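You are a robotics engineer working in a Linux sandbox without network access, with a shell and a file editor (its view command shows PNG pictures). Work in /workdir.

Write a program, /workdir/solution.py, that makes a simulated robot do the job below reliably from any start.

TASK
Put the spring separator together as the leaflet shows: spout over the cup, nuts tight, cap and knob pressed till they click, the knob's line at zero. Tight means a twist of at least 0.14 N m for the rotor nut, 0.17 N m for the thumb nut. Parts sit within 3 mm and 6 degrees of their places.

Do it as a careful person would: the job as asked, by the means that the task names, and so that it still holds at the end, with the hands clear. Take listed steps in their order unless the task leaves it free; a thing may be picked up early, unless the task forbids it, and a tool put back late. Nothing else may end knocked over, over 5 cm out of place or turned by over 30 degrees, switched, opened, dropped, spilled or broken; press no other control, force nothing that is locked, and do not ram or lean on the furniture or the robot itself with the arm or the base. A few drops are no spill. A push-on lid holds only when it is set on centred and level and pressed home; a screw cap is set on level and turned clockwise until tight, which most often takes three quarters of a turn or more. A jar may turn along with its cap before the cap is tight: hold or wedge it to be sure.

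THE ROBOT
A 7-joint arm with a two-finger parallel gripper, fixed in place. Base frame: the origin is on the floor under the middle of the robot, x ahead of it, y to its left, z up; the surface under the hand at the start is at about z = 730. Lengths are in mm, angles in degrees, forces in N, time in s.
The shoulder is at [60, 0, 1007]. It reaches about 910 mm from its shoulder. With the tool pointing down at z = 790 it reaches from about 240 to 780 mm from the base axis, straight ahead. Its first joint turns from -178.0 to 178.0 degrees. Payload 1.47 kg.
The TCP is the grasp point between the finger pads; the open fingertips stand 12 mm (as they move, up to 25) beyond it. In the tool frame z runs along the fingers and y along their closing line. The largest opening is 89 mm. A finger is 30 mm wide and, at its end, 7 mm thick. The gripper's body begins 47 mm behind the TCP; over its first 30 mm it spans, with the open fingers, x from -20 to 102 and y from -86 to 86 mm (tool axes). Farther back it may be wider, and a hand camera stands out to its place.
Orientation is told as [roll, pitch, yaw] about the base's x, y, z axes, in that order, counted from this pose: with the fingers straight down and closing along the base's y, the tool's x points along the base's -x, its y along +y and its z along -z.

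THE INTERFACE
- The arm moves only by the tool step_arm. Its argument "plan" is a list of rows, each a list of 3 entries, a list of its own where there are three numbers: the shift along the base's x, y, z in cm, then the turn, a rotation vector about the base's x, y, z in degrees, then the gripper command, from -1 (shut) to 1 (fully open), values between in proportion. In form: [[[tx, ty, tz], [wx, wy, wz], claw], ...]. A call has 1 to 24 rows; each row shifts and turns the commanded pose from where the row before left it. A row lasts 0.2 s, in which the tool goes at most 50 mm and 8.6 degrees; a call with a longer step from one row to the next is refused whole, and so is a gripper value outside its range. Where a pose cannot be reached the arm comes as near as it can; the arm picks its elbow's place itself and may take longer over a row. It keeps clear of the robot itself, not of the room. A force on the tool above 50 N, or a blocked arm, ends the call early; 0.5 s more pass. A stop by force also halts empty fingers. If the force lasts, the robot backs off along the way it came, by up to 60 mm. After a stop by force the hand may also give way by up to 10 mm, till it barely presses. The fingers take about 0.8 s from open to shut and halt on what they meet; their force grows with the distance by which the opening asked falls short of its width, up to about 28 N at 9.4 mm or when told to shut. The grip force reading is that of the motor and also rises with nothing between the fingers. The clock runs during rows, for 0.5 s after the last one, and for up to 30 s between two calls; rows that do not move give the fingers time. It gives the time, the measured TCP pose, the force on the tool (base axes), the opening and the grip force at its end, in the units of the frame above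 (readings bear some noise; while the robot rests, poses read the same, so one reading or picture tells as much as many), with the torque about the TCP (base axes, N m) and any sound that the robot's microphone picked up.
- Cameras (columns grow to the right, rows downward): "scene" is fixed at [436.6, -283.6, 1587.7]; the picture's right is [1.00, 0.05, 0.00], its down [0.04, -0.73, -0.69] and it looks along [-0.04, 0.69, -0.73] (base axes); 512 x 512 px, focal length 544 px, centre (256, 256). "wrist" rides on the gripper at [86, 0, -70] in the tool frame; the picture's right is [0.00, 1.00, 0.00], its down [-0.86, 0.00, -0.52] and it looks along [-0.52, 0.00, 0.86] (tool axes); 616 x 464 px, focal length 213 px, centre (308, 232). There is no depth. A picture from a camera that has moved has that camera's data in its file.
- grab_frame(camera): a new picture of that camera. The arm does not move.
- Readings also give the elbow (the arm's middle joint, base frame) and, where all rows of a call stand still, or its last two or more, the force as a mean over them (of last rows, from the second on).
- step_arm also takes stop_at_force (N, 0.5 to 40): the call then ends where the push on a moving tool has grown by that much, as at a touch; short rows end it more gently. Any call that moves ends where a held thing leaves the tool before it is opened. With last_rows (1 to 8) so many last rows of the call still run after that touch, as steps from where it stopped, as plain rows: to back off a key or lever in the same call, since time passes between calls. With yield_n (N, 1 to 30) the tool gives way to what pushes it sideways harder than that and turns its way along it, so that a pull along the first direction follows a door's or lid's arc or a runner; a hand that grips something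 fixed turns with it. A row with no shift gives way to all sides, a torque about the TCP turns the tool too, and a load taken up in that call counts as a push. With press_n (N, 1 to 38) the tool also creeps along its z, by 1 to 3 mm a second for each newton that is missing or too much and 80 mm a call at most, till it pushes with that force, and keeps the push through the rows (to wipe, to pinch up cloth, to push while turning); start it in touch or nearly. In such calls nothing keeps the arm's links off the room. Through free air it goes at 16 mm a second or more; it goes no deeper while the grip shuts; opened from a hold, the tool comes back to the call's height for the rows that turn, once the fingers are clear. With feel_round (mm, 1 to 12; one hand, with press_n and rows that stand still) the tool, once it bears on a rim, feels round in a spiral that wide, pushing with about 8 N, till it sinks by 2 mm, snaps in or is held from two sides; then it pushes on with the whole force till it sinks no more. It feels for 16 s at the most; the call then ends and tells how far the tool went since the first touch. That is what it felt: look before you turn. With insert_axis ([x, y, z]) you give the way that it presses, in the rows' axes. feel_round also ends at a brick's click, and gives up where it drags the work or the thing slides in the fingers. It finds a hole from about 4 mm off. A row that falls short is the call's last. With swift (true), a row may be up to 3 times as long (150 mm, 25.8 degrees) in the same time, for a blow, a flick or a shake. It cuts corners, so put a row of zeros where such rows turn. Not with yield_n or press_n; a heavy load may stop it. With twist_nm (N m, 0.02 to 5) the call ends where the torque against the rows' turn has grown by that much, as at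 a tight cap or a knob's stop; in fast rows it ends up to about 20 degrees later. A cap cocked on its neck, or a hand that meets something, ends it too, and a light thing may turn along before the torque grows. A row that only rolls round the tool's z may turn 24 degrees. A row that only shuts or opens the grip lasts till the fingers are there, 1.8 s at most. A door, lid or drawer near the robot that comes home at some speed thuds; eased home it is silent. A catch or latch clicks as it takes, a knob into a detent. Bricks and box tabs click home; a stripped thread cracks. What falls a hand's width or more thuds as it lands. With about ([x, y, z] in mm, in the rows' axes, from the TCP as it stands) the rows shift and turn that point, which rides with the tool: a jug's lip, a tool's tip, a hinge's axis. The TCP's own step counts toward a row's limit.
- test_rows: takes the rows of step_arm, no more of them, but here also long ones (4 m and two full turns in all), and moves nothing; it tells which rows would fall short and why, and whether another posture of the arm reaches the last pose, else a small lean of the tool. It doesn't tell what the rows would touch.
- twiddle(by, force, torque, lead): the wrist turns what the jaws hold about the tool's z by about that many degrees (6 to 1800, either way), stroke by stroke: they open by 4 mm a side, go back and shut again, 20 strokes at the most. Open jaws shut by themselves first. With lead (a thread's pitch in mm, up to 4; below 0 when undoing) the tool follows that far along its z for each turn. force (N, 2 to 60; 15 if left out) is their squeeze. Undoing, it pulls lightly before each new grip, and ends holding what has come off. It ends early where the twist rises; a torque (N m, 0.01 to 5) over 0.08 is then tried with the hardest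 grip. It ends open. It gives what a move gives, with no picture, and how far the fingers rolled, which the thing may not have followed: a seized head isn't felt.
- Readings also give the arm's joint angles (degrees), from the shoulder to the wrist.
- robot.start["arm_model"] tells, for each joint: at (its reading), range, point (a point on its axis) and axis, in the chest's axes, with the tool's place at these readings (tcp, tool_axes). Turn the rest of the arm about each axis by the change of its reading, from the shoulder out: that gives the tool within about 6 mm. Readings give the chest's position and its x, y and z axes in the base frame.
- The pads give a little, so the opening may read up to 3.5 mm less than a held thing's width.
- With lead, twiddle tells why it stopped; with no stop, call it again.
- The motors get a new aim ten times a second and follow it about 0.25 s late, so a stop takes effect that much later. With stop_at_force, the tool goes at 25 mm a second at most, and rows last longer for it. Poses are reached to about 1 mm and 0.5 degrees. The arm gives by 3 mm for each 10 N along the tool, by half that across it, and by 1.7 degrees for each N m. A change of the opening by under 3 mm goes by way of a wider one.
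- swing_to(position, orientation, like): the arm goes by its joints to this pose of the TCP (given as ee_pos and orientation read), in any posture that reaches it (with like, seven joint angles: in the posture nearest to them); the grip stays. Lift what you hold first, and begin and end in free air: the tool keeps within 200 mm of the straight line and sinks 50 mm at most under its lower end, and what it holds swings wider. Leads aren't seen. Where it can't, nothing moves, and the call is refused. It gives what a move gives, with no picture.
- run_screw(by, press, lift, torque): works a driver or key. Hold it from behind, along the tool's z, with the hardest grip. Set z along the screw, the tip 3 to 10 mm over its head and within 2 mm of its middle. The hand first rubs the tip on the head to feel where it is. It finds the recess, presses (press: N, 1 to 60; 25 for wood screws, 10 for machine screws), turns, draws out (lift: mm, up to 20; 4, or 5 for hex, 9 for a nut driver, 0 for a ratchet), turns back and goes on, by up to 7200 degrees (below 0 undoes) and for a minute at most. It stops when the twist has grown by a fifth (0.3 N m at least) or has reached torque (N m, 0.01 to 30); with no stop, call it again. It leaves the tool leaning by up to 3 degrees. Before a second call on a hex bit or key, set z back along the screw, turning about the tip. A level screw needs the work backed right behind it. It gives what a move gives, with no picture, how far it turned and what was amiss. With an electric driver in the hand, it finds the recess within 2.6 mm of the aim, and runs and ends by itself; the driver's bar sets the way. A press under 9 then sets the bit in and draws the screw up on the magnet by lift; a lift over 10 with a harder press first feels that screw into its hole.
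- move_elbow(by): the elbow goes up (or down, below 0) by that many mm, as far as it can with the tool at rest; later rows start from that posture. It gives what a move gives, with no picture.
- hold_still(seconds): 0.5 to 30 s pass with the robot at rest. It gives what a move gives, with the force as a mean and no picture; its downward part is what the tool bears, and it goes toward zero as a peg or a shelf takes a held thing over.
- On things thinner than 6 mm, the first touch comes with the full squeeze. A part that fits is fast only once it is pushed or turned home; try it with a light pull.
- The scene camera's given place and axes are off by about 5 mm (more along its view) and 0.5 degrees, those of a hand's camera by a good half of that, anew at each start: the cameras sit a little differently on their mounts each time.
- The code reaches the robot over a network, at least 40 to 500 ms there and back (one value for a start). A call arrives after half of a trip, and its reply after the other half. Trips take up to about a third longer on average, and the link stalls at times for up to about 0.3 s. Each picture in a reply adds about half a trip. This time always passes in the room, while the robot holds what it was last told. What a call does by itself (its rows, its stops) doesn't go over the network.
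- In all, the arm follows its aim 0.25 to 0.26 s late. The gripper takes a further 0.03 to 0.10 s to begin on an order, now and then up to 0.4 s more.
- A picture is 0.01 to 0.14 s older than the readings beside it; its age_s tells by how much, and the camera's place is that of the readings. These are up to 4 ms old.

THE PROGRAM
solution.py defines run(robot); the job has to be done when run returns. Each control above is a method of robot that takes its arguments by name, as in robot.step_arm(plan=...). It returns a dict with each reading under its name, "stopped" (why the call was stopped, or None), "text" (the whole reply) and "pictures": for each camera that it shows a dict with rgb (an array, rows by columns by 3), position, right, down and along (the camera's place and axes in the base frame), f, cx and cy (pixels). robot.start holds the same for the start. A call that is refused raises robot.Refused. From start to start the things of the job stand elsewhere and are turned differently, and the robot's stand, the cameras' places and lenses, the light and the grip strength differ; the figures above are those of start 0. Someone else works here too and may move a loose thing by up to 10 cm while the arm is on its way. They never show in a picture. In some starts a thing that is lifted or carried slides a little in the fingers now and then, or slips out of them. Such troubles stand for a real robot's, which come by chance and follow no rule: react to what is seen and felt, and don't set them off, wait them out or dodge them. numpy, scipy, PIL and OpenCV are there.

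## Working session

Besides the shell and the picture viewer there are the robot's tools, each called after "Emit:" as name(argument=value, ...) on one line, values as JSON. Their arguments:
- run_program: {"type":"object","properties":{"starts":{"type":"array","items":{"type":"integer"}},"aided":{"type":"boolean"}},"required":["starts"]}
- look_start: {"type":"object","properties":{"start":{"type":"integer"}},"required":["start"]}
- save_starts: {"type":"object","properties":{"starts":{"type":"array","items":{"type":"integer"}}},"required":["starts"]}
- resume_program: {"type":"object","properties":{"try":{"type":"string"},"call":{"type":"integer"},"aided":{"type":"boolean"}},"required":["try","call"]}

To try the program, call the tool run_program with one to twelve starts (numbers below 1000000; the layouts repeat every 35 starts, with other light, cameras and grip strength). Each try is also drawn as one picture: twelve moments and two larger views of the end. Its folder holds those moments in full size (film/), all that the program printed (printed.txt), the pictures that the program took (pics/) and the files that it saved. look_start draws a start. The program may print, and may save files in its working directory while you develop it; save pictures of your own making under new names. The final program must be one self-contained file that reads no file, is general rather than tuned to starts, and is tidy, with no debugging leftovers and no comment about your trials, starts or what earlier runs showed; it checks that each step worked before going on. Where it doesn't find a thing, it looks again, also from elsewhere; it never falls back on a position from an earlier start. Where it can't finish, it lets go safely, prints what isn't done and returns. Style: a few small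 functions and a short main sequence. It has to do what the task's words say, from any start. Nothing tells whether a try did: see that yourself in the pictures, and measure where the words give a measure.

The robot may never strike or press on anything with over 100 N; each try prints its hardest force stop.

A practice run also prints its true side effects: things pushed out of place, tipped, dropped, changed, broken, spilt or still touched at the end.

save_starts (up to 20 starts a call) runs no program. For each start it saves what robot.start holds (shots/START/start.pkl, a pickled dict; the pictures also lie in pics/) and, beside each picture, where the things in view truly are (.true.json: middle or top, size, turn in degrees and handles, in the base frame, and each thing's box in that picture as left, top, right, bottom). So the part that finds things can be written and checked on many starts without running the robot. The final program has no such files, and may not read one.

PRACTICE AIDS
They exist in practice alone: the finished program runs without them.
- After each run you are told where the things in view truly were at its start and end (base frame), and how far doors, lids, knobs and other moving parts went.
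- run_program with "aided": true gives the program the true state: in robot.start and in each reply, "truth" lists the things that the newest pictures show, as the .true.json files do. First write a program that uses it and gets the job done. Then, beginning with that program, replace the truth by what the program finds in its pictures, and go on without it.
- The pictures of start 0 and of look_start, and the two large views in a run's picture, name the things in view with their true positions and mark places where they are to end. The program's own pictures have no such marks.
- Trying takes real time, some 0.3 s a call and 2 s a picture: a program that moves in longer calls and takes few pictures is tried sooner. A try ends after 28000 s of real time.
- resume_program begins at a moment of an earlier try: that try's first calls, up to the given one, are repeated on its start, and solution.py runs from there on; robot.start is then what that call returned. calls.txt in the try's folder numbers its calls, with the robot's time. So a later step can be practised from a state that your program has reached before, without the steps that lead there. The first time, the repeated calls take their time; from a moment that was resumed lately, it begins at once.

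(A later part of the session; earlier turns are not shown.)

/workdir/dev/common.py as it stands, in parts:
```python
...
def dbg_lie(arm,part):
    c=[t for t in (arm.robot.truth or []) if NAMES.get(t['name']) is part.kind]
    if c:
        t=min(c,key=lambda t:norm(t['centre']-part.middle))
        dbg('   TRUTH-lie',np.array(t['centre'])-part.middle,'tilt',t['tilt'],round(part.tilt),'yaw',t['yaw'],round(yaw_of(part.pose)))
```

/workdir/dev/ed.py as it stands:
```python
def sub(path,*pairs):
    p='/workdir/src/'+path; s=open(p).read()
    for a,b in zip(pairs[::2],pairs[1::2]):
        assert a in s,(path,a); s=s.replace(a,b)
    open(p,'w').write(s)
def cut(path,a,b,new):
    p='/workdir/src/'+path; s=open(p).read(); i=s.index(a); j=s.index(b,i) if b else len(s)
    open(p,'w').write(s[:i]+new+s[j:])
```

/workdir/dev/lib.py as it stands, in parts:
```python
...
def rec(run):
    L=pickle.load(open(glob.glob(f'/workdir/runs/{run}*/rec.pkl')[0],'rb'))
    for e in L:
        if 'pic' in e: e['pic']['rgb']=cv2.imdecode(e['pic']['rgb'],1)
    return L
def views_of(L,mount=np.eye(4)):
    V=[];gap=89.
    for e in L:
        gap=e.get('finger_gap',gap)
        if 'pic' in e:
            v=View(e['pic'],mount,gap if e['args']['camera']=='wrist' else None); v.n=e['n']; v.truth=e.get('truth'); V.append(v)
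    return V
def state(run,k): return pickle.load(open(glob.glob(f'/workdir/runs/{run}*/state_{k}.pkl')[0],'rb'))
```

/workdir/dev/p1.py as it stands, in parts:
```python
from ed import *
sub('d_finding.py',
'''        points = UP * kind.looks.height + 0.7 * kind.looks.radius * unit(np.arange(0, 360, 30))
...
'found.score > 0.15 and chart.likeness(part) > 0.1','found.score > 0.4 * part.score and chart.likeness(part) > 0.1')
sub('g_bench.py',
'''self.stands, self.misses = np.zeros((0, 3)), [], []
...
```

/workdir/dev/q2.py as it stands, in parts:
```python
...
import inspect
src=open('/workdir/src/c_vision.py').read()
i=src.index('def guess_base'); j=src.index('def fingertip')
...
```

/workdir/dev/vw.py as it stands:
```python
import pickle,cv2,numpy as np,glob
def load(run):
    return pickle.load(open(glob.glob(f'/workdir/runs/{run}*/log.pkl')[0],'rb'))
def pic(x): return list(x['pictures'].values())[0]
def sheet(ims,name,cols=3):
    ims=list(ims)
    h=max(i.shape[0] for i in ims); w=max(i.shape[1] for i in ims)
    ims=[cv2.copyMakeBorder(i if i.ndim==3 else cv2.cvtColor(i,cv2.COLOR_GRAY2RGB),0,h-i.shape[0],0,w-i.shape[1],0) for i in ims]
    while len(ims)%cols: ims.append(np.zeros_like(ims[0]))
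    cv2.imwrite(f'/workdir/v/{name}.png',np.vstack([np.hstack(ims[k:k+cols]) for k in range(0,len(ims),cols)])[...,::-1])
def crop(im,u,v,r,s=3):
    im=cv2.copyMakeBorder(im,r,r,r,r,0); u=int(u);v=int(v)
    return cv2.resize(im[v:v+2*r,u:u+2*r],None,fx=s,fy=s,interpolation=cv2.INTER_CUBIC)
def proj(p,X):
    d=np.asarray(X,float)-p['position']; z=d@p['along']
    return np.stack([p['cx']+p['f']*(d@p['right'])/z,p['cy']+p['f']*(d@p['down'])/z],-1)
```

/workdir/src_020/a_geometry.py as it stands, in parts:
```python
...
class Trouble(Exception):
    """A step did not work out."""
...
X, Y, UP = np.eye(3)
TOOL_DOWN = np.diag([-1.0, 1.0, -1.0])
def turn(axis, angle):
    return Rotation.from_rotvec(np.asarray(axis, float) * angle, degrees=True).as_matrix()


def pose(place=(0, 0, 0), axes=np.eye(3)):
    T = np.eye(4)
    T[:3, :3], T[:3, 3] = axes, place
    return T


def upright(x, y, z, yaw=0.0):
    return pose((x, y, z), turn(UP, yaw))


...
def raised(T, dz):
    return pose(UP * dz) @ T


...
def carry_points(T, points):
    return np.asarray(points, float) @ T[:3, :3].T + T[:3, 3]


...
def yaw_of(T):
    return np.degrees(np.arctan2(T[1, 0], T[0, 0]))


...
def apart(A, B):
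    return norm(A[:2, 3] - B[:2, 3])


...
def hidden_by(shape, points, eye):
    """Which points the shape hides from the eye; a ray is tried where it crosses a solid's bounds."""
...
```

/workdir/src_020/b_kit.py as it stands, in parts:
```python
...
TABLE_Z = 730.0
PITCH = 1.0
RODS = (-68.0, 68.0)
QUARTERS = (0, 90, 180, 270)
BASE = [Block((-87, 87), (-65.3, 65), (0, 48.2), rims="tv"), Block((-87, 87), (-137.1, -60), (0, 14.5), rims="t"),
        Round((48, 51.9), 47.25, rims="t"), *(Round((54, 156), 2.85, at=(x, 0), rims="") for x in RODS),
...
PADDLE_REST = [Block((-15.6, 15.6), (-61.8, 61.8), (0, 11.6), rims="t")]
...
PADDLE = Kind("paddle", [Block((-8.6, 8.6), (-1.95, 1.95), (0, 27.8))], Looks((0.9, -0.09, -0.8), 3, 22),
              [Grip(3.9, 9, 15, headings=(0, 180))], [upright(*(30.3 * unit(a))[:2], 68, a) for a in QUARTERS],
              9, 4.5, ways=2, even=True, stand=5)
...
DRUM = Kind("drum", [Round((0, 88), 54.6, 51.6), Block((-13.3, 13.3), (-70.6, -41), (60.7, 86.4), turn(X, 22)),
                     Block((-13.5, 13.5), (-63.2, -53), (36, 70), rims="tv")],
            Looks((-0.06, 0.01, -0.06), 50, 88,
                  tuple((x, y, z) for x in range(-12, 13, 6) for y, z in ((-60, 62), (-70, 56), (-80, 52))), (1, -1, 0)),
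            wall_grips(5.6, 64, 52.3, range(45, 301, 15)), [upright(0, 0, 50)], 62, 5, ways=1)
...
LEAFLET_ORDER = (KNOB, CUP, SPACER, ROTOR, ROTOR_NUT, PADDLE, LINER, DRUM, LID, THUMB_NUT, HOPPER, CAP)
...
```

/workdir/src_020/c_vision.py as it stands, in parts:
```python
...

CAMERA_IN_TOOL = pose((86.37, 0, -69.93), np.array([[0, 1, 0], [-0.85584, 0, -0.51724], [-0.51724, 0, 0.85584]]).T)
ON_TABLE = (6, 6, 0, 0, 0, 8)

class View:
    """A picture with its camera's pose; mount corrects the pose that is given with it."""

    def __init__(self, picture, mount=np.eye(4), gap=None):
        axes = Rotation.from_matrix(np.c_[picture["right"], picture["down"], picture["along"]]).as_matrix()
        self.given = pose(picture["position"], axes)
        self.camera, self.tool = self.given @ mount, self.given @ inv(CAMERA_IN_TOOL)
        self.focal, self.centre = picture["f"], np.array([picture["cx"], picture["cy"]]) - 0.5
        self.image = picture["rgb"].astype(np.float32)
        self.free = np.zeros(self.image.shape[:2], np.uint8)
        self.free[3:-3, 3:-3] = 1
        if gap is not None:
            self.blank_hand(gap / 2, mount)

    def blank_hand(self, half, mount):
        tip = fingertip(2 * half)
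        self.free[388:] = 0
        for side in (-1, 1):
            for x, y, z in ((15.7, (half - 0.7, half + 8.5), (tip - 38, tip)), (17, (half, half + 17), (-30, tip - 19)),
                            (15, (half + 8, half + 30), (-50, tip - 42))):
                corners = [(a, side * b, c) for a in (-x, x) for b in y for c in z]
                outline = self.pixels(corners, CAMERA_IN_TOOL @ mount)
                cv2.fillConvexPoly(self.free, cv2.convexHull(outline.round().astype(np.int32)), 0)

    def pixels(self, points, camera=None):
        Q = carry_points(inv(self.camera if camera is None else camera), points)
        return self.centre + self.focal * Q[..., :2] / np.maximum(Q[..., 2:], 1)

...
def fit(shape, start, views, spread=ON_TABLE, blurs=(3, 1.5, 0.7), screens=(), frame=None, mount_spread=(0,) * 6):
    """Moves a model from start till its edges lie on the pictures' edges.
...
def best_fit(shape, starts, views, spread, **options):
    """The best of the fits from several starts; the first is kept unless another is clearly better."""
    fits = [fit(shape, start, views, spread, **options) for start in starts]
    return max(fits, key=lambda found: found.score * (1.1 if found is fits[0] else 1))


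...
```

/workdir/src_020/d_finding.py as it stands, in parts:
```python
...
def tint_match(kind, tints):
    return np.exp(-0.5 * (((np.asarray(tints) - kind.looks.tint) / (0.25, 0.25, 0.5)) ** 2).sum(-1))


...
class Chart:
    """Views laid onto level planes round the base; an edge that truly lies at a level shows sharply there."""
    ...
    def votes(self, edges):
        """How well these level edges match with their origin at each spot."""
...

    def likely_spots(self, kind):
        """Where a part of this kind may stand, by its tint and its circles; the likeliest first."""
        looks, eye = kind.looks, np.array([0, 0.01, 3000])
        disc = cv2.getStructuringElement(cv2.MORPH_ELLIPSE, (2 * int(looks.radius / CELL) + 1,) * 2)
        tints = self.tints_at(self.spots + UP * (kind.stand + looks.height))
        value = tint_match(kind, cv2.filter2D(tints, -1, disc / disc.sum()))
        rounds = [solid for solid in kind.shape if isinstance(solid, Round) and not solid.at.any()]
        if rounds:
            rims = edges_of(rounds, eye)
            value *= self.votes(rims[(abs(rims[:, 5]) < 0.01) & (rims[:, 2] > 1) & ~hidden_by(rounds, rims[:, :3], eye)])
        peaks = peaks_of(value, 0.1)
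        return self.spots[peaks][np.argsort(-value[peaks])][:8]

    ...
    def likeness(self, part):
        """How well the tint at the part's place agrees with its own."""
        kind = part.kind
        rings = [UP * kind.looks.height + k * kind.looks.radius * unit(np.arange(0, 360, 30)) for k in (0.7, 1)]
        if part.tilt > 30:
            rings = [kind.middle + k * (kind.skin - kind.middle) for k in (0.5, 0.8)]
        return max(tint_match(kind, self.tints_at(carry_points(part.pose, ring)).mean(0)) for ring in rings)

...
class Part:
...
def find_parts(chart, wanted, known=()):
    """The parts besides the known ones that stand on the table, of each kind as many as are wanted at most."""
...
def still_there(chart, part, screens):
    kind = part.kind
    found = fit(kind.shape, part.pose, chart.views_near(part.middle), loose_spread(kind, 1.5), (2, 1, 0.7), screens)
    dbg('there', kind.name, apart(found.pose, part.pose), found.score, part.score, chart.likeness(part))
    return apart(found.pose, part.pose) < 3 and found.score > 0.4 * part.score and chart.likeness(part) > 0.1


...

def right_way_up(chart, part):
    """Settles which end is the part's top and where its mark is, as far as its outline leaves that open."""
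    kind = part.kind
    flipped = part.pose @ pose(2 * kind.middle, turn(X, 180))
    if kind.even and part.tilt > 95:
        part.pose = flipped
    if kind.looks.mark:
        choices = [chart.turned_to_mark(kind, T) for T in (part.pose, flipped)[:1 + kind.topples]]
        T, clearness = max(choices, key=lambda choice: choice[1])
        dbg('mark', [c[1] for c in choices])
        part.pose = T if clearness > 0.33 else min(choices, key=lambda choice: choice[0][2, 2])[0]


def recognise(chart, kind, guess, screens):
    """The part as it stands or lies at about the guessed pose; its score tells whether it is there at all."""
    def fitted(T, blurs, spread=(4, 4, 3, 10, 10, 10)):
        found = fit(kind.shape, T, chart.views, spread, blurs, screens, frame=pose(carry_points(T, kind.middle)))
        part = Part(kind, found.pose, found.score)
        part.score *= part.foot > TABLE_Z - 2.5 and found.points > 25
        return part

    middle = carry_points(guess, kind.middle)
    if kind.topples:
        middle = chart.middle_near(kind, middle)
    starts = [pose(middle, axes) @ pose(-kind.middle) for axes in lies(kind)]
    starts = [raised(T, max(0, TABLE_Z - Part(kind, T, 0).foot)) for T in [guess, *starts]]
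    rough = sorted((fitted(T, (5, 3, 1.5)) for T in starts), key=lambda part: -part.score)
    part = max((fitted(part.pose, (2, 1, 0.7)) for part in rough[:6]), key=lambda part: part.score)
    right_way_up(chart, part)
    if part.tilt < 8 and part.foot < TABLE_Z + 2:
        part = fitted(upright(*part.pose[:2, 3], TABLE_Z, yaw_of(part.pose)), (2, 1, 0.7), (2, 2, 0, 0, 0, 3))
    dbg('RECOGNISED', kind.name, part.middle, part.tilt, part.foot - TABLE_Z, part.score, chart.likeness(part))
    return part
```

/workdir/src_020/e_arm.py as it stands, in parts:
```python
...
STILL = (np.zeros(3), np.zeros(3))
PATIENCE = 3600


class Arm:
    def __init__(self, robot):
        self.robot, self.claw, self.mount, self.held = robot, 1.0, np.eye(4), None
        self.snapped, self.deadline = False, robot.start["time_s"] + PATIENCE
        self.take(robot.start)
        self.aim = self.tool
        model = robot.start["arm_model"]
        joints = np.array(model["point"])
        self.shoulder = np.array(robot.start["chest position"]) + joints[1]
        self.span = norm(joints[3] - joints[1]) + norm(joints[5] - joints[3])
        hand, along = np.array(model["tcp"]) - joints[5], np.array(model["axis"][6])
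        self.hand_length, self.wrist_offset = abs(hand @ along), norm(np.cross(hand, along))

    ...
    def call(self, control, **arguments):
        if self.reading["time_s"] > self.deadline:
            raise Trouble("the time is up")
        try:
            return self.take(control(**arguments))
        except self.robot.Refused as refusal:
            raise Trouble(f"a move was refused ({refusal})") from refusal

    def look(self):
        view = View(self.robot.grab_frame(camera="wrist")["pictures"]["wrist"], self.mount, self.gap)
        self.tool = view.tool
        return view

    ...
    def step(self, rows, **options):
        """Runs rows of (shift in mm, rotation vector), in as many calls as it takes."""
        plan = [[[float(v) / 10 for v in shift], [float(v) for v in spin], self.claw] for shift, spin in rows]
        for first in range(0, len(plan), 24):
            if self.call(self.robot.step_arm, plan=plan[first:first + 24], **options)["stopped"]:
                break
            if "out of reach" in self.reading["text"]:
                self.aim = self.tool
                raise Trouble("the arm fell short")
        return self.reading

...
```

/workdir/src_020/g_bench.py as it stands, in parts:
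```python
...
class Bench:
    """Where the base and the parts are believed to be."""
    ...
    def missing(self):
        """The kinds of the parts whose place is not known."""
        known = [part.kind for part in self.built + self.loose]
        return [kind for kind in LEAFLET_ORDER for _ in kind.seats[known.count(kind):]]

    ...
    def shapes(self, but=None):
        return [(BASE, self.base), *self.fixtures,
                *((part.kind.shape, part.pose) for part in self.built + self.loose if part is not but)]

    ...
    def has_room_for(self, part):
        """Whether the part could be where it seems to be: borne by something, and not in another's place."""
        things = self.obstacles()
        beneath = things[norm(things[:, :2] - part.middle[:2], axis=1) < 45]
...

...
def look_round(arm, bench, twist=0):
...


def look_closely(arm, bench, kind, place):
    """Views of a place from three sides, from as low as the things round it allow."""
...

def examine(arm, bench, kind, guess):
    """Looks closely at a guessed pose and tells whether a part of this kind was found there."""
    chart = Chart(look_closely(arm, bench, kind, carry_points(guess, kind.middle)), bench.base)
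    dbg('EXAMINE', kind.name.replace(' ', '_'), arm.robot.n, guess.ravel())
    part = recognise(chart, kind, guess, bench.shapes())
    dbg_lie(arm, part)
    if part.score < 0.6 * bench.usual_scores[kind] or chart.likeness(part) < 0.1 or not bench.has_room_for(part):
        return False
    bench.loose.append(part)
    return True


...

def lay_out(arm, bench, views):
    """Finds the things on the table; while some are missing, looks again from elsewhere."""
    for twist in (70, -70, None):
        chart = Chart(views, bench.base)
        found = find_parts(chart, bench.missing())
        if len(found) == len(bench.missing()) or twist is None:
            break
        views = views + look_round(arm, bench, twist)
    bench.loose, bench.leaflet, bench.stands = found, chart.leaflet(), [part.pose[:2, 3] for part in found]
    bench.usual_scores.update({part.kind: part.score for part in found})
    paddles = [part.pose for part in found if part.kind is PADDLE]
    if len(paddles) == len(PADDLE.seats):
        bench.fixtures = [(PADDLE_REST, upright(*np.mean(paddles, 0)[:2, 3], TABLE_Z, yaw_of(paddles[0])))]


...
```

View /workdir/v/a.png

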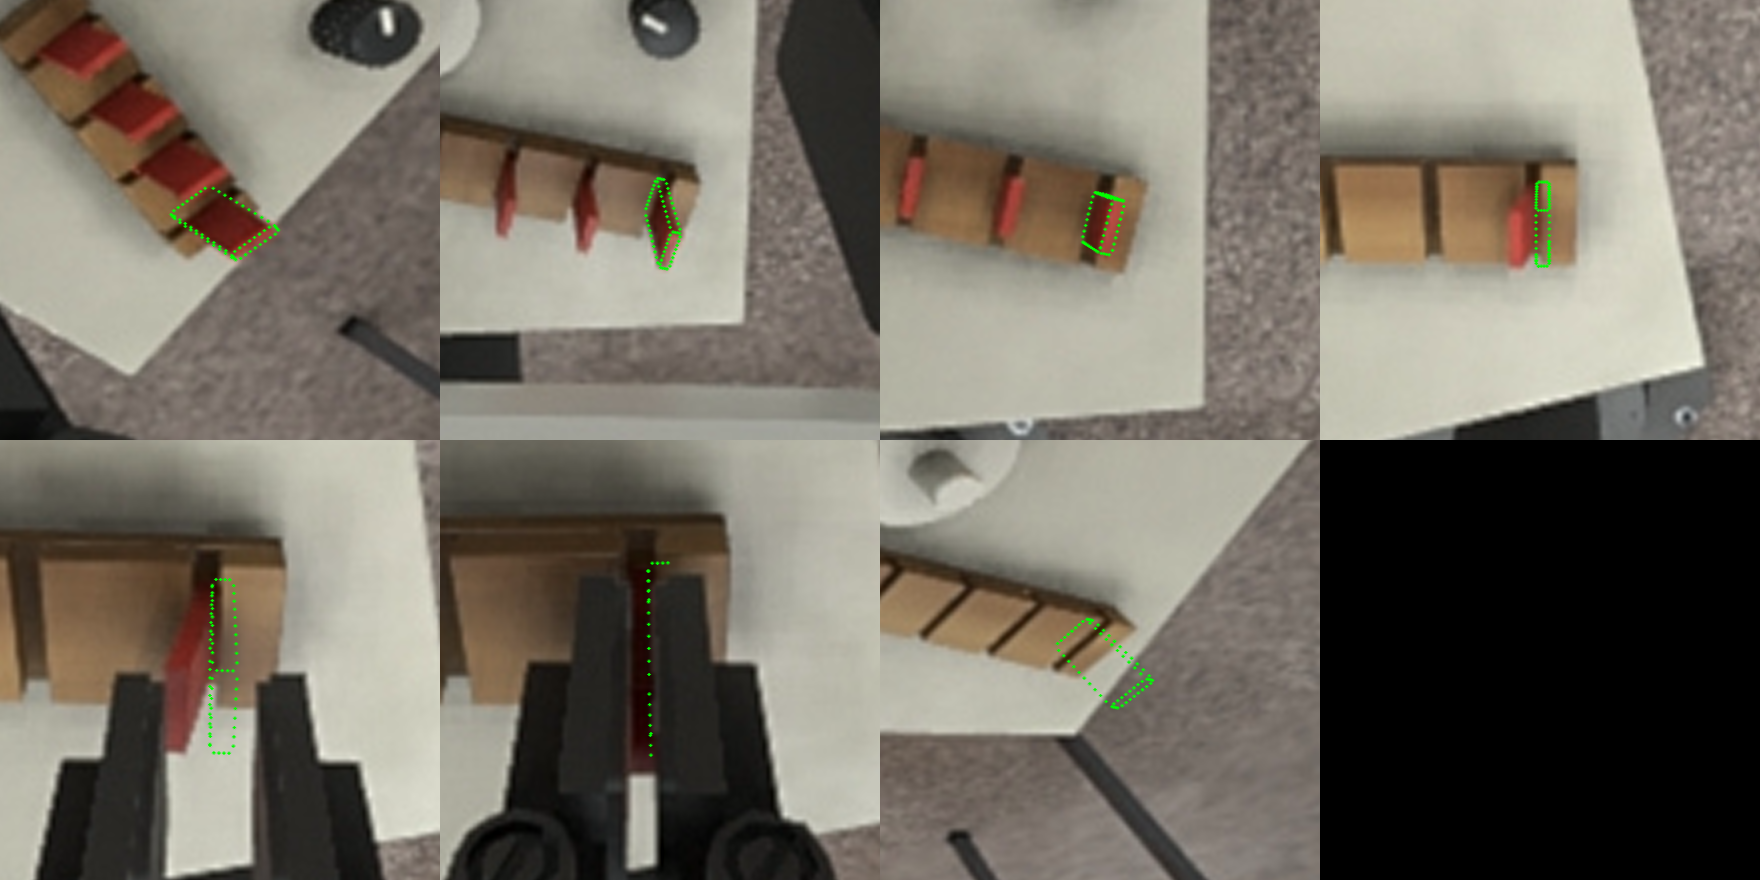

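```bash
cd /workdir; cat > dev/q4.py <<'E'
from lib import *
for run in sorted(d[14:] for d in glob.glob('/workdir/runs/019_*')+glob.glob('/workdir/runs/020_*')):
  if run=='020_start39': continue
  L=rec(run); V=views_of(L,state(run,0)['mount']); out=''
  for k in (6,7,8,9):
    s=state(run,k); W=[v for v in V if v.n>s['n']][:2]
    Ps=[T for kk,T,d in s['loose'] if LEAFLET_ORDER[kk] is PADDLE]
    P=min(Ps,key=lambda T:apart(T,W[1].tool))
    if apart(P,W[1].tool)>30: continue
    scr=[(PADDLE.shape,T) for T in Ps if T is not P]+[(PADDLE_REST,T) for T in s['fix']]
    T=P;U=P
    for v in W:
        f=best_fit(PADDLE.shape,[T@pose(axes=turn(X,a)) for a in (0,-7,7)],[v],(1.5,1.5,0,4,0,3),screens=scr); T=f.pose
        g=fit(PADDLE.shape,U,[v],(1.5,1.5,0,0,0,3),screens=scr); U=g.pose
    d=inv(P)@T; r=Rotation.from_matrix(d[:3,:3]).as_rotvec(degrees=True)
    out+=f' | {d[0,3]:4.1f} {d[1,3]:4.1f} t{r[0]:5.1f} {f.score:.2f}/{g.score:.2f} {(inv(U)@T)[0,3]:4.1f}'
  print(run[9:],out)
E
dev/py q4.py
```

```text
45  |  0.0 -0.3 t -0.4 0.66/0.68  0.1 | -0.4 -0.7 t -1.0 0.74/0.72  0.0 |  0.1  0.2 t  0.8 0.68/0.67 -0.0 | -0.0 -0.2 t -0.1 0.73/0.73 -0.0
47  | -0.6  0.3 t  0.8 0.72/0.71 -0.0 | -0.1 -0.6 t -0.3 0.65/0.61 -0.1 | -0.2 -1.8 t -0.5 0.68/0.68 -0.0 | -0.4 -1.4 t  2.3 0.65/0.71 -0.1
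48  |  0.2  0.2 t -0.2 0.74/0.73 -0.0 |  0.1 -0.4 t -1.3 0.73/0.70 -0.0 | -0.2  0.7 t  0.2 0.70/0.70  0.0 | -0.2  0.3 t -0.3 0.71/0.71  0.0
49  | -0.2  0.5 t  1.9 0.70/0.76  0.0 |  0.4 -0.0 t  0.1 0.78/0.78 -0.0 |  0.6  0.1 t  0.4 0.79/0.81  0.0 |  0.3 -0.3 t -0.8 0.67/0.69 -0.1
50  | -0.3 -1.2 t -1.8 0.54/0.51 -0.0 | -0.8 -0.5 t -1.0 0.57/0.54  0.0 | -0.6  2.6 t -1.2 0.52/0.56 -0.0 | -0.7  4.1 t -0.5 0.54/0.52  0.0
51  |  0.1 -0.8 t -0.7 0.67/0.66  0.0 |  0.3 -0.3 t -0.3 0.60/0.60 -0.0 |  0.3 -0.7 t  0.0 0.70/0.69  0.0 |  0.1 -1.0 t -0.4 0.72/0.71 -0.1
52  |  0.8 -0.5 t -0.0 0.55/0.55  0.0 |  1.0 -0.1 t  0.8 0.50/0.48 -0.0 |  0.4 -0.2 t  1.1 0.51/0.51 -0.0 |  0.7 -0.4 t  1.1 0.53/0.51  0.0
53  | -0.3 -0.5 t -0.2 0.68/0.68  0.0 | -0.3  0.2 t -0.7 0.73/0.72 -0.1 | -0.3 -0.3 t -0.7 0.71/0.72  0.0 |  0.1 -0.3 t -0.1 0.81/0.80 -0.0
54  |  0.7 -0.5 t -0.7 0.72/0.71  0.0 |  0.1  0.1 t -0.4 0.77/0.75 -0.1 |  0.5 -1.0 t -0.8 0.71/0.69 -0.0 |  0.2 -0.3 t -0.7 0.79/0.79 -0.0
55  |  0.4 -1.3 t -1.3 0.57/0.55 -0.0 | -0.7 -1.1 t -1.3 0.54/0.52 -0.0 | -0.1 -0.7 t -0.7 0.45/0.44 -0.0 | -0.0  0.3 t  0.5 0.56/0.56  0.0
56  | -0.1 -0.6 t -0.3 0.74/0.74 -0.0 |  0.1 -0.8 t -0.3 0.74/0.73 -0.2 | -0.0 -0.0 t  0.7 0.69/0.71 -0.0 | -0.0 -0.1 t  0.2 0.68/0.66  0.0
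57  |  1.1 -0.7 t -1.8 0.77/0.79  0.2 |  0.6  0.0 t  0.8 0.78/0.80  0.2 |  0.1  0.0 t -0.3 0.73/0.76  0.0 |  0.2 -0.5 t -0.6 0.77/0.77 -0.0
35  |  0.2 -0.2 t -0.1 0.72/0.72  0.0 |  0.1  0.3 t -1.0 0.67/0.68 -0.0 |  0.4 -0.1 t -1.6 0.67/0.68 -0.0 | -0.1  0.6 t -0.2 0.72/0.72  0.0
36  | -0.0 -0.5 t -0.9 0.64/0.62 -0.0 | -0.1 -0.4 t -1.8 0.68/0.65 -0.0 | -0.5 -0.6 t -1.1 0.72/0.69 -0.0 |  0.2  0.0 t -0.2 0.63/0.61  0.0
37  | -0.2 -0.7 t -0.3 0.50/0.50 -0.0 | -0.4 -0.8 t -0.9 0.46/0.44  0.0 | -0.6  0.5 t -3.4 0.44/0.45  0.0 | -0.3  0.7 t -0.1 0.53/0.51 -0.0
38  |  0.3 -0.8 t -1.6 0.57/0.54  0.0 |  0.3 -0.7 t -0.1 0.51/0.51  0.0 | -0.2 -1.4 t -0.6 0.51/0.50 -0.0 |  0.6 -0.4 t -1.4 0.56/0.53  0.0
40  |  0.2 -0.3 t -1.3 0.63/0.63  0.0 |  0.3 -0.4 t -1.6 0.56/0.54 -0.0 |  1.1  1.9 t -0.3 0.58/0.59  0.0 | -0.1  3.1 t  0.4 0.60/0.59 -0.1
41  |  0.1 -1.2 t -1.2 0.55/0.53  0.0 | -0.1 -0.6 t -1.2 0.58/0.57  0.0 | -0.1 -1.6 t -1.5 0.59/0.58 -0.0 | -0.4 -1.2 t -1.3 0.61/0.58 -0.1
42  |  0.1 -0.5 t -1.3 0.64/0.65  0.1 | -0.3 -0.1 t  1.2 0.70/0.69  0.1 |  0.1 -0.7 t  0.2 0.72/0.75  0.1 |  0.0 -1.2 t  0.0 0.73/0.72 -0.0
43  |  0.2 -0.4 t -0.7 0.73/0.71 -0.0 | -0.2 -1.1 t  0.6 0.72/0.72 -0.2 | -0.4 -0.0 t  1.4 0.67/0.68 -0.1 | -0.7 -1.1 t -0.8 0.75/0.76  0.0
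44  | -0.3 -1.2 t -1.3 0.67/0.67  0.0 | -0.2 -0.7 t -1.2 0.66/0.65 -0.0 | -0.0  0.0 t -0.1 0.63/0.63 -0.0 | -0.0  2.4 t-10.8 0.48/0.34 -5.3
46  | -0.1 -0.8 t -1.0 0.54/0.52  0.0 | -0.8 -0.9 t -0.9 0.46/0.46 -0.1 | -0.4 -1.2 t -0.5 0.51/0.53  0.0 | -0.7 -1.7 t -0.6 0.55/0.53  0.0
64  |  0.2 -0.5 t -0.4 0.64/0.64 -0.0 | -0.3 -1.4 t -0.0 0.64/0.64 -0.0 | -0.2  0.9 t -0.1 0.60/0.60 -0.0 |  0.1  1.3 t  0.1 0.63/0.63 -0.0
```

```bash
cd /workdir; awk '/PLAN knob/{p=1} p{print; n++} n>32{exit}' runs/020_start39/dbg.txt | cut -c1-190; cat > dev/q3.py <<'E'
from lib import *
L=rec('020_start39'); s=state('020_start39',0); V=views_of(L,s['mount'])
W=[v for v in V if v.n>s['n']][:6]
print([v.n for v in W])
sheet([crop(v.image.astype(np.uint8),308,250,110,2) for v in W],'a',3)
E
dev/py q3.py
```

```text
PLAN knob 0.0 0.0 105.0 -1.05 2.0
   #31 1  t78.8 p[359.6, 206.4, 937.2] y-146 F[-0.19, -0.1, -0.18] M[0.01, 0.0, -0.01] g35.6/0.0 j3=-28 
   #32 move_elbow {'by': 100} t80.0 p[359.6, 206.3, 937.1] y-146 F[-1.0, -0.2, 0.2] M[-0.01, 0.0, 0.0] g35.6/0.0 j3=-21 out of reach, approached as far as the arm can: row 1
   #33 15  t83.7 p[438.4, 272.8, 928.3] y-145 F[0.08, -0.05, -0.15] M[-0.01, 0.01, -0.02] g35.6/0.0 j3=-26 
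   #34 picture
see knob [-0.04, 0.29] 1.36 0.66 0.62 84
   #35 24 {'stop_at_force': 5} t89.6 p[438.6, 272.1, 810.9] y-144 F[-0.6, 0.1, -0.6] M[-0.05, -0.01, 0.01] g35.6/0.1 j3=-22 
   #36 8 {'stop_at_force': 5} t92.0 p[438.5, 271.7, 781.1] y-144 F[0.06, -0.06, -0.02] M[0.01, 0.01, 0.02] g35.6/0.0 j3=-20 
   #37 picture
see knob [-0.05, 0.01] 1.39 0.6 0.62 84
   #38 7 {'stop_at_force': 5} t94.4 p[438.9, 272.3, 760.6] y-142 F[0.06, -0.17, -0.02] M[-0.01, 0.02, 0.0] g35.6/0.2 j3=-21 
   #39 1  t95.8 p[438.9, 272.3, 760.7] y-142 F[0.19, 0.29, 0.04] M[0.0, 0.02, 0.0] g24.4/27.7 j3=-21 
gap 24.4 24.2
   #40 picture
turned 0.9 0.59
   #41 5 {'stop_at_force': 10} t97.9 p[438.5, 272.5, 772.4] y-142 F[-0.16, 0.19, -0.51] M[0.01, 0.01, -0.01] g24.4/27.9 j3=-22 
   #42 move_elbow {'by': 100} t99.0 p[438.5, 272.5, 772.3] y-142 F[-0.6, -1.0, -0.7] M[-0.02, -0.02, -0.01] g24.4/28.1 j3=-22 out of reach, approached as far as the arm can: row 1
   #43 18  t103.4 p[335.5, 442.3, 851.0] y-121 F[-0.31, 0.18, -0.08] M[0.03, -0.02, -0.01] g24.4/27.7 j3=-12 
   #44 picture
slide [-0.17, -0.02] 0.56 52
turned 0.51 0.56
base [-0.14, 0.04] 0.09 0.53 262
   #45 14 {'stop_at_force': 5} t106.8 p[335.7, 442.1, 803.4] y-121 F[0.1, -1.0, -0.9] M[0.02, 0.0, -0.03] g0.0/23.5 j3=-13 stopped in row 12: the held thing left the tool; the commanded pose
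TROUBLE it touched something on its way down
   #46 1  t108.0 p[335.6, 442.2, 803.5] y-121 F[-0.13, -0.21, -0.21] M[-0.04, -0.03, 0.01] g8.2/0.0 j3=-13 
   #47 9 {'stop_at_force': 5} t110.5 p[335.8, 442.1, 838.5] y-121 F[0.07, -0.03, -0.18] M[0.02, -0.01, 0.02] g8.2/0.1 j3=-14 
   #48 17  t114.7 p[336.1, 503.3, 980.3] y-118 F[0.07, 0.44, 0.27] M[-0.02, 0.02, -0.01] g8.2/0.0 j3=-11 
   #49 picture
base [-0.24, 0.01] 0.06 0.49 349
base [-0.24, 0.01] 0.06 0.49 349
   #50 15  t118.8 p[191.3, 347.7, 936.0] y-111 F[-0.39, -0.52, 0.07] M[-0.04, 0.02, 0.0] g8.2/0.0 j3=-8 
   #51 picture
   #52 15  t123.0 p[30.8, 555.7, 935.5] y-87 F[-0.3, 0.0, -0.26] M[-0.03, 0.01, -0.01] g8.2/0.0 j3=4 
[34, 37, 40, 44, 49, 51]
```

View /workdir/v/a.png

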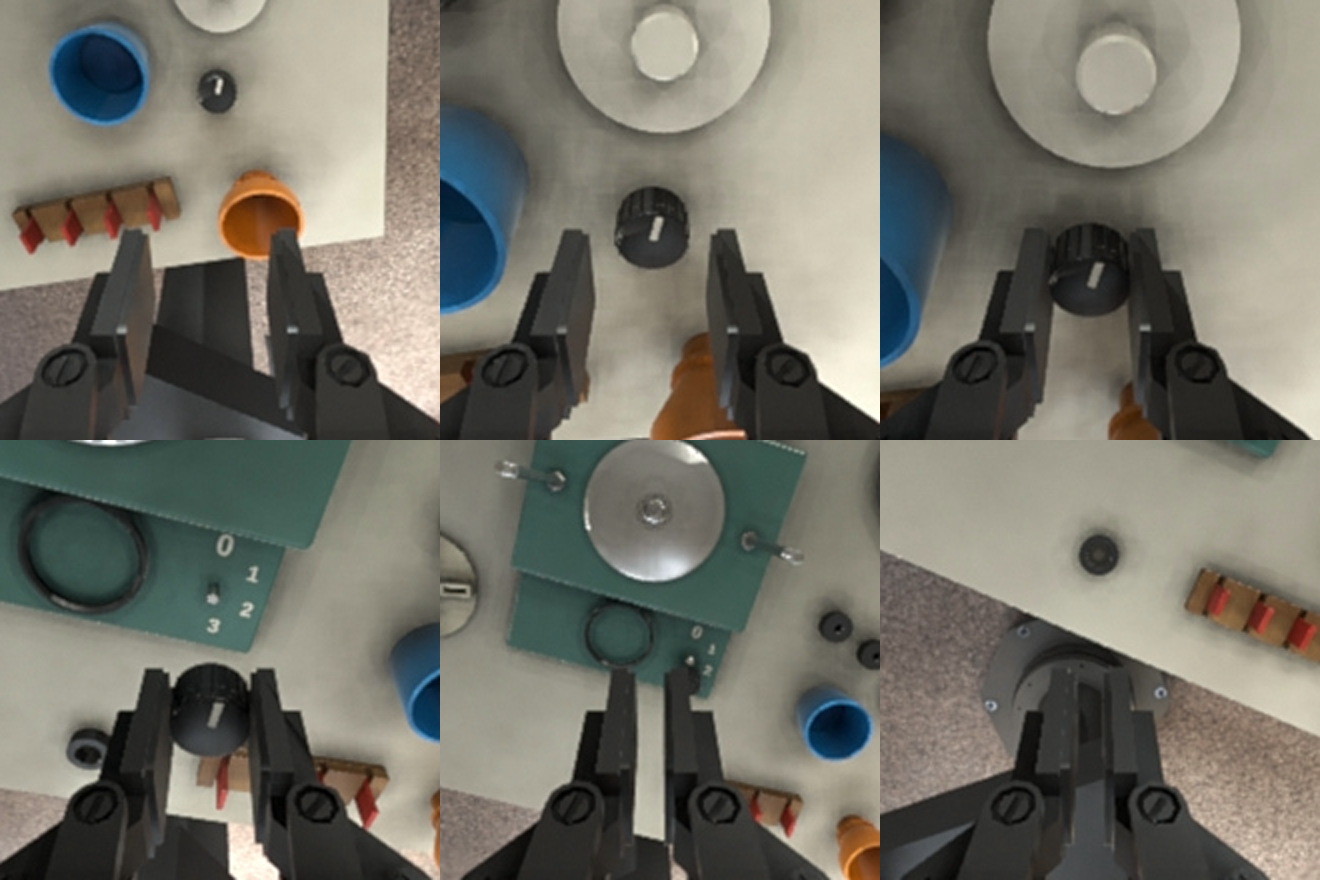

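```bash
cd /workdir; grep -h -A1 "left the tool" runs/01[479]_*/dbg.txt runs/020_*/dbg.txt | grep -v "^--" | awk 'NR%2==1{a=$0} NR%2==0 && $1!="TROUBLE"{print substr(a,1,140)}'; cat > dev/e_1.py <<'E'
from ed import *
sub('c_vision.py',
'''CAMERA_IN_TOOL = pose((86.37, 0, -69.93), np.array([[0, 1, 0], [-0.85584, 0, -0.51724], [-0.51724, 0, 0.85584]]).T)
''','''CAMERA_AXES = np.array([[0, 1, 0], [-0.85584, 0, -0.51724], [-0.51724, 0, 0.85584]]).T
''',
'''    """A picture with its camera's pose; mount corrects the pose that is given with it."""

    def __init__(self, picture, mount=np.eye(4), gap=None):
        axes = Rotation.from_matrix(np.c_[picture["right"], picture["down"], picture["along"]]).as_matrix()
        self.given = pose(picture["position"], axes)
        self.camera, self.tool = self.given @ mount, self.given @ inv(CAMERA_IN_TOOL)
''','''    """A picture with its camera's pose.

    mount corrects the pose that is given with it; in_tool is that given place in the tool's frame.
    """

    def __init__(self, picture, mount=np.eye(4), in_tool=(0, 0, 0), gap=None):
        axes = Rotation.from_matrix(np.c_[picture["right"], picture["down"], picture["along"]]).as_matrix()
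        given = pose(picture["position"], axes)
        self.camera, self.tool = given @ mount, given @ inv(pose(in_tool, CAMERA_AXES))
''',
'self.blank_hand(gap / 2, mount)','self.blank_hand(gap / 2)',
'def blank_hand(self, half, mount):','def blank_hand(self, half):',
'''                corners = [(a, side * b, c) for a in (-x, x) for b in y for c in z]
                outline = self.pixels(corners, CAMERA_IN_TOOL @ mount)
''','''                outline = self.pixels(carry_points(self.tool, list(product((-x, x), side * np.array(y), z))))
''')
sub('e_arm.py',
'''        self.snapped, self.deadline = False, robot.start["time_s"] + PATIENCE
''','''        self.snapped, self.camera_places, self.deadline = False, [], robot.start["time_s"] + PATIENCE
''',
'''        view = View(self.robot.grab_frame(camera="wrist")["pictures"]["wrist"], self.mount, self.gap)
''','''        """A view from the hand; the camera's pose tells the tool's more finely than the readings do."""
        picture = self.robot.grab_frame(camera="wrist")["pictures"]["wrist"]
        self.camera_places.append(carry_points(inv(self.tool), picture["position"]))
        view = View(picture, self.mount, np.median(self.camera_places, 0), self.gap)
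''',
'''            if self.call(self.robot.step_arm, plan=plan[first:first + 24], **options)["stopped"]:
                break
            if "out of reach" in self.reading["text"]:
                self.aim = self.tool
                raise Trouble("the arm fell short")
''','''            reply = self.call(self.robot.step_arm, plan=plan[first:first + 24], **options)
            for words, mishap in MISHAPS.items():
                if words in reply["text"]:
                    self.aim = self.tool
                    raise Trouble(mishap)
            if reply["stopped"]:
                break
''',
'''PATIENCE = 3600
''','''PATIENCE = 3600
MISHAPS = {"left the tool": "it has slipped out", "out of reach": "the arm fell short"}
''')
E
dev/py e_1.py; grep -h "out of reach" runs/019_*/dbg.txt runs/020_*/dbg.txt | grep -v move_elbow | cut -c1-220 | head
```

```text
   #155 1  t336.4 p[88.7, 571.6, 938.9] y-85 F[0.03, 0.04, -0.12] M[0.01, -0.01, 0.01] g7.9/0.0 j3=12 
TROUBLE the arm was stopped on its way (stopped in row 19: the held thing left the tool; the commanded pose is now the measured one)
   #309 1  t636.8 p[324.9, 641.4, 994.0] y-90 F[0.24, -0.12, 0.14] M[0.04, 0.0, -0.01] g7.8/0.1 j3=4 
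TROUBLE the arm was stopped on its way (stopped in row 11: the held thing left the tool; the commanded pose is now the measured one)
   #462 1  t949.8 p[196.6, 752.3, 994.9] y-82 F[0.08, 0.01, 0.05] M[0.03, -0.01, -0.01] g8.2/0.0 j3=14 
TROUBLE the arm was stopped on its way (stopped in row 8: the held thing left the tool; the commanded pose is now the measured one)
   #247 1  t494.1 p[248.3, 313.3, 815.7] y-132 F[-0.13, -0.06, 0.21] M[0.04, -0.03, 0.01] g8.0/0.0 j3=16 
TROUBLE the arm was stopped on its way (stopped in row 12: the held thing left the tool; the commanded pose is now the measured one)
   #343 1  t647.1 p[244.5, 615.1, 794.1] y-105 F[-0.07, -0.24, 0.45] M[0.02, 0.03, 0.01] g8.0/0.0 j3=11 
TROUBLE the arm was stopped on its way (stopped in row 7: the held thing left the tool; the commanded pose is now the measured one)
   #660 1  t1181.9 p[320.6, 221.1, 820.0] y-132 F[0.58, 0.02, 0.06] M[0.0, 0.03, -0.01] g8.0/0.1 j3=-2 
TROUBLE the arm was stopped on its way (stopped in row 9: the held thing left the tool; the commanded pose is now the measured one)
   #297 1  t556.0 p[563.2, 464.1, 802.1] y-135 F[0.2, -0.13, 0.16] M[-0.01, 0.0, -0.03] g7.9/0.1 j3=5 
TROUBLE the arm was stopped on its way (stopped in row 21: the held thing left the tool; the commanded pose is now the measured one)
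   #295 1  t616.0 p[474.1, 182.1, 797.6] y-102 F[0.0, -0.03, -0.08] M[-0.02, 0.0, 0.01] g8.0/0.1 j3=-26 
TROUBLE the arm was stopped on its way (stopped in row 11: the held thing left the tool; the commanded pose is now the measured one)
   #248 1  t552.0 p[548.4, 246.0, 908.1] y156 F[-0.15, 0.2, -0.01] M[-0.01, 0.03, -0.01] g8.1/0.1 j3=-9 
TROUBLE the arm was stopped on its way (stopped in row 16: the held thing left the tool; the commanded pose is now the measured one)
   #355 1  t828.0 p[336.6, 302.0, 814.8] y-119 F[0.07, -0.24, -0.09] M[0.04, 0.0, -0.01] g8.2/0.0 j3=-10 
TROUBLE the arm was stopped on its way (stopped in row 9: the held thing left the tool; the commanded pose is now the measured one)
   #234 1  t493.2 p[368.0, 198.4, 799.1] y-152 F[0.1, 0.01, 0.03] M[-0.02, -0.03, -0.01] g8.0/0.0 j3=-1 
TROUBLE the arm was stopped on its way (stopped in row 15: the held thing left the tool; the commanded pose is now the measured one)
   #400 1  t878.3 p[323.6, 283.3, 787.6] y-151 F[-0.2, -0.23, 0.99] M[0.01, -0.01, 0.02] g8.2/0.1 j3=33 
TROUBLE the arm was stopped on its way (stopped in row 10: the held thing left the tool; the commanded pose is now the measured one)
   #330 24  t660.3 p[429.4, 475.1, 1010.3] y-155 F[-2.6, 0.7, -0.5] M[-0.08, -0.1, -0.01] g0.2/22.3 j3=6 heard: thud | stopped in row 15: th
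```

```bash
cd /workdir; grep -h -A1 "^   #.*left the tool" runs/01[479]_*/dbg.txt runs/020_*/dbg.txt | grep -v "^--" | awk 'NR%2==1{a=$0} NR%2==0 && $1!="TROUBLE"{print substr(a,1,140)}'; cat > dev/e_2.py <<'E'
from ed import *
sub('d_finding.py',
'''    def likely_spots(self, kind):
        """Where a part of this kind may stand, by its tint and its circles; the likeliest first."""''',
'''    def likely_spots(self, kind, floor=0):
        """Where a part of this kind may stand at that height, by its tint and its circles; the likeliest first."""''',
'UP * (kind.stand + looks.height))','UP * (floor + kind.stand + looks.height))',
'''            value *= self.votes(rims[(abs(rims[:, 5]) < 0.01) & (rims[:, 2] > 1) & ~hidden_by(rounds, rims[:, :3], eye)])
''','''            rims = rims[(abs(rims[:, 5]) < 0.01) & (rims[:, 2] > 1) & ~hidden_by(rounds, rims[:, :3], eye)]
            value *= self.votes(rims + (0, 0, floor, 0, 0, 0))
''',
'return self.spots[peaks][np.argsort(-value[peaks])][:8]','return self.spots[peaks][np.argsort(-value[peaks])][:8] + UP * floor',
'''        part.score *= part.foot > TABLE_Z - 2.5 and found.points > 25
''','''        part.score *= sunk(kind, part.pose, chart.base) < 2.5 and found.points > 25
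''',
'''    starts = [raised(T, max(0, TABLE_Z - Part(kind, T, 0).foot)) for T in [guess, *starts]]
''','''    starts = [raised(T, max(0, sunk(kind, T, chart.base))) for T in [guess, *starts]]
''',
'''        part = fitted(upright(*part.pose[:2, 3], TABLE_Z, yaw_of(part.pose)), (2, 1, 0.7), (2, 2, 0, 0, 0, 3))
''','''        part = fitted(upright(*part.pose[:2, 3], TABLE_Z, yaw_of(part.pose)), (2, 1, 0.7), (2, 2, 0, 0, 0, 3))
    elif kind is DRUM:
        part = fitted(part.pose, (3, 2, 1, 0.7))
''',
'''def right_way_up(''','''def sunk(kind, T, base):
    """How deep a part at this pose would be in the table or in the base."""
    x, y, z = carry_points(inv(base) @ T, kind.skin).T
    return (np.select([(abs(x) < 84) & (abs(y) < 62), (abs(x) < 84) & (abs(y + 99) < 35)], [DECK, 14]) - z).max()


def right_way_up(''')
sub('b_kit.py','PITCH = 1.0\n','DECK = 48.2\nPITCH = 1.0\n','(0, 48.2), rims="tv"','(0, DECK), rims="tv"')
sub('../dev/lib.py',"V=[];gap=89.","V=[];gap=89.;C=[];T=None",
"        if 'pic' in e:\n            v=View(e['pic'],mount,gap if","        if 'ee_pos' in e: T=pose(e['ee_pos'],Rotation.from_euler('xyz',e['orientation'],degrees=True).as_matrix()@TOOL_DOWN)\n        if 'pic' in e:\n            C.append(carry_points(inv(T),e['pic']['position']) if T is not None else (86.37,0,-69.93)); v=View(e['pic'],mount,np.median(C,0),gap if")
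E
dev/py e_2.py; cat > dev/q5.py <<'E'
from lib import *
import lib
def dbg(*a): print(*[np.round(x,2) if isinstance(x,(float,np.ndarray)) else x for x in a])
lib.dbg=dbg
L=rec('020_start38'); s=state('020_start38',11); V=views_of(L,s['mount']); B=s['base']
bench=Bench(B); un=lambda L:[Part(LEAFLET_ORDER[k],T,d) for k,T,d in L]
bench.built=un(s['built']); bench.loose=[p for p in un(s['loose']) if p.kind is not DRUM]
chart=Chart([v for v in V if 338<v.n<353],B)
for floor in (0,48): print(floor,carry_points(inv(B),chart.likely_spots(DRUM,floor)).round().tolist())
close=Chart([v for v in V if 353<v.n<368],B)
for g in [B@DRUM.seats[0]]+[pose(x) for x in chart.likely_spots(DRUM,48)[:2]]:
    p=recognise(close,DRUM,g,bench.shapes()); print(carry_points(inv(B),p.pose[:3,3]).round(1),round(yaw_of(inv(B)@p.pose)))
E
dev/py q5.py
```

```text
   #330 24  t660.3 p[429.4, 475.1, 1010.3] y-155 F[-2.6, 0.7, -0.5] M[-0.08, -0.1, -0.01] g0.2/22.3 j3=6 heard: thud | stopped in row 15: th
0 [[-3.0, 2.0, 0.0], [-97.0, 14.0, 0.0], [119.0, 197.0, 0.0], [45.0, 90.0, 0.0], [-113.0, 178.0, 0.0], [48.0, 193.0, 0.0], [105.0, 210.0, 0.0], [90.0, 230.0, 0.0]]
48 [[-115.0, 16.0, 48.0], [155.0, 72.0, 48.0], [-15.0, -6.0, 48.0], [-12.0, 6.0, 48.0], [14.0, 4.0, 48.0], [-91.0, 11.0, 48.0], [270.0, -126.0, 48.0], [123.0, 175.0, 48.0]]
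mark [np.float64(0.45826621376909316)]
RECOGNISED drum [494.2  336.23 794.95] 17.18 6.79 0.0 0.62
[ -4.  -30.4  22.9] 38
mark [np.float64(1.090240236488171)]
RECOGNISED drum [442.45 434.08 821.58] 7.02 41.23 0.27 0.99
[-103.4   15.1   47.9] 15
mark [np.float64(0.03455442108679563)]
RECOGNISED drum [664.13 284.92 827.69] 5.53 48.63 0.05 0.98
[154.4  61.9  53.9] 76
```

```bash
cd /workdir; cat > dev/e_3.py <<'E'
from ed import *
cut('g_bench.py','def examine(','def lay_out(','''def examine(arm, bench, kind, guesses):
    """Looks closely at guessed poses till the part is found beyond doubt, else takes the best; tells whether it is found."""
    found, usual = [], bench.usual_scores[kind]
    for guess in guesses:
        chart = Chart(look_closely(arm, bench, kind, carry_points(guess, kind.middle)), bench.base)
        dbg('EXAMINE', kind.name.replace(' ', '_'), arm.robot.n, guess.ravel())
        part = recognise(chart, kind, guess, bench.shapes())
        dbg_lie(arm, part)
        if part.score > 0.6 * usual and chart.likeness(part) > 0.1 and bench.has_room_for(part):
            found.append(part)
            if part.score > max(0.25, 0.85 * usual):
                break
    bench.loose += sorted(found, key=lambda part: part.score)[-1:]
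    return bool(found)


def guess_places(chart, bench, kind, last_place):
    """Where a missing part may be: on its seat, standing elsewhere on the table or on the base, or fallen."""
    known = bench.loose + bench.built
    found = [T for T in (bench.base @ seat for seat in kind.seats) if apart(T, pose(last_place)) < 30 + kind.radius
             and all(part.kind is not kind or apart(part.pose, T) > 5 for part in bench.built)]
    found = sorted(found, key=lambda T: apart(T, pose(last_place)))[:1]
    found += [part.pose for part in find_parts(chart, [kind], known)]
    on_deck = [] if kind.topples else [T for T in map(pose, chart.likely_spots(kind, DECK)) if apart(T, bench.base) < 150]
    patches = chart.patches(kind)
    patches = patches[np.argsort(norm(patches[:, :2] - last_place[:2], axis=1) / 400 - np.log(patches[:, 3]))]
    alike = [part for part in known if tint_match(kind, part.kind.looks.tint) > 0.3 and part.kind.topples == kind.topples]
    for T in [*on_deck[:1], *map(pose, patches[:, :3] - kind.middle)]:
        if all(apart(T, other) > 22 for other in found) and all(apart(T, part.pose) > part.kind.looks.radius for part in alike):
            found.append(T)
    return found[:5]


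def take_stock(arm, bench, views, last_place):
    """Strikes off the parts that are no longer where they were and searches for the missing ones."""
    chart = Chart(views, bench.base)
    bench.loose = [part for part in bench.loose if still_there(chart, part, bench.shapes(part))]
    for twist in (70, None):
        for kind in bench.missing():
            examine(arm, bench, kind, guess_places(chart, bench, kind, last_place))
        if twist is None or not bench.missing():
            break
        chart = Chart(look_round(arm, bench, twist) + look_round(arm, bench, -twist), bench.base)


''')
E
grep -n "alike" src/g_bench.py; cat dev/drop.py; cat dev/up.py
```

```text
160:    alike = [part for part in known if tint_match(kind, part.kind.looks.tint) > 0.3]
162:        if all(apart(T, other) > 22 for other in found) and all(apart(T, part.pose) > part.kind.radius + 4 for part in alike):
def main(robot):
    arm=Arm(robot); bench=survey(arm); dbg_checkpoint(arm,bench,list(leaflet_steps()))
    rng=np.random.default_rng(int(abs(bench.base[:2,3]).sum()*1000))
    todo=[p for k in (KNOB,CUP,SPACER,ROTOR_NUT,THUMB_NUT,HOPPER,CAP) for p in bench.loose if p.kind is k]+[p for p in bench.loose if p.kind is PADDLE][1:3]
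    for part in todo:
        try:
            h,v=rng.choice([18,50,150]),rng.choice([0,60,120,200])
            move=plan_move(arm,part,[part.pose],bench.obstacles(part),24)
            if not move: continue
            held=grasp(arm,bench,part,move)
            spots=sorted(bench.free_spots(part),key=lambda s:norm(s-part.pose[:2,3])+.5*abs(norm(s-arm.shoulder[:2])-520))
            goal=upright(*spots[0],TABLE_Z,yaw_of(part.pose))
            d=bench.base[:3,3]-goal[:3,3]; d[2]=0; d=turn(UP,rng.choice([-70,70]))@d/norm(d)
            arm.approach(raised(arm.aim,12),force=10)
            T=raised(goal@held.hold,h)
            carry(arm,bench,held,pose(-d*v*.15)@T); arm.follow([arm.within_reach(pose(-d*v*.15)@T)],speed=100)
            c0,c1=arm.claw,2*(move.grip.width+8)/FULL_GAP-1
            row=lambda c:[[float(x) for x in d*v*.02],[0,0,0],float(c)]
            arm.claw=float(c1); arm.take(robot.step_arm(plan=[row(c1),row(c1)]+[[[0,0,0.3],[0,0,0],arm.claw]]*6)); arm.aim=arm.tool
            look_at(arm,bench,carry_points(inv(bench.base),goal[:3,3]))
            c=[t for t in robot.truth if NAMES.get(t['name']) is part.kind and all(norm(np.array(t['centre'][:2])-q.pose[:2,3])>8 for q in bench.loose if q is not part and q.kind is part.kind)]
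            t=min(c,key=lambda t:norm(np.array(t['centre'][:2])-goal[:2,3])) if c else None
            dbg('DROP',part.kind.name.replace(' ','_'),h,v,*((t['tilt'],round(norm(np.array(t['centre'][:2])-goal[:2,3])),t['foot_top_z'][0]) if t else ('gone',)))
            if t: part.pose=upright(*t['centre'][:2],TABLE_Z)
            else: bench.loose.remove(part)
        except Trouble as e:
            dbg('TROUBLE',e); arm.open_to(arm.gap+8); arm.approach(raised(arm.aim,35))
    dbg('ROUND',robot.n)
    find_base(arm,bench); look_round(arm,bench)
    for part in todo:
        if part in bench.loose:
            dbg('CLOSE',part.kind.name,robot.n)
            for twist in (0,100,-100): look_at(arm,bench,carry_points(inv(bench.base),part.pose[:3,3]),120,twist,0)
run=recorded(main)
def topple(robot,arm,bench,part,rng):
    move=plan_move(arm,bench,part,[part.pose],24)
    if not move: return
    held=grasp(arm,bench,part,move)
    sites=list(islice(turning_sites(arm,bench,Part(part.kind,bench.base@upright(rng.uniform(-250,150),-150,0),0),bench.obstacles()),6))
    site=sites[rng.integers(len(sites))]
    lift(arm)
    T=arm.within_reach(tool_pose(site[:3,3]+UP*(rng.choice([40,55,75])+part.kind.radius),yaw_of(site)+rng.uniform(-60,60),rng.choice([-35,50,62])))
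    carry(arm,bench,held,T); arm.follow([T],speed=100)
    arm.open_to(arm.gap+14); arm.step([STILL]*3)
    return arm.tool[:3,3]
def main(robot):
    arm=Arm(robot); bench=survey(arm); dbg_checkpoint(arm,bench,list(leaflet_steps()))
    rng=np.random.default_rng(int(abs(bench.base[:2,3]).sum()*1000))
    for kind in [PADDLE]+[KINDS[k] for k in rng.permutation(len(KINDS))[:COUNT]]:
        try:
            dbg('TOPPLE',kind.name); place=topple(robot,arm,bench,[p for p in bench.loose if p.kind is kind][0],rng)
        except (Trouble,IndexError) as e:
            dbg('TOPPLE FAILED',e); place=arm.tool[:3,3]
        if place is None: continue
        for tries in range(3):
            try:
                clear_hand(arm,bench); take_stock(arm,bench,[find_base(arm,bench)]+look_round(arm,bench),place)
                if kind in bench.missing(): raise Trouble('not found')
                for _ in range(5):
                    fallen=[p for p in bench.loose if p.kind is kind and p.tilt>30]
                    if not fallen: break
                    turn_over(arm,bench,fallen[0])
                dbg('RESULT',kind.name,'fallen' if fallen else 'up',arm.reading['time_s']); break
            except Trouble as e:
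                dbg('TROUBLE',e); place=arm.tool[:3,3]
        if bench.missing(): break
    clear_hand(arm,bench); look_at(arm,bench,(0,-60,120))
KINDS=(PADDLE,THUMB_NUT,ROTOR_NUT,KNOB,SPACER,CUP,HOPPER,CAP); COUNT=3
run=recorded(main)
```

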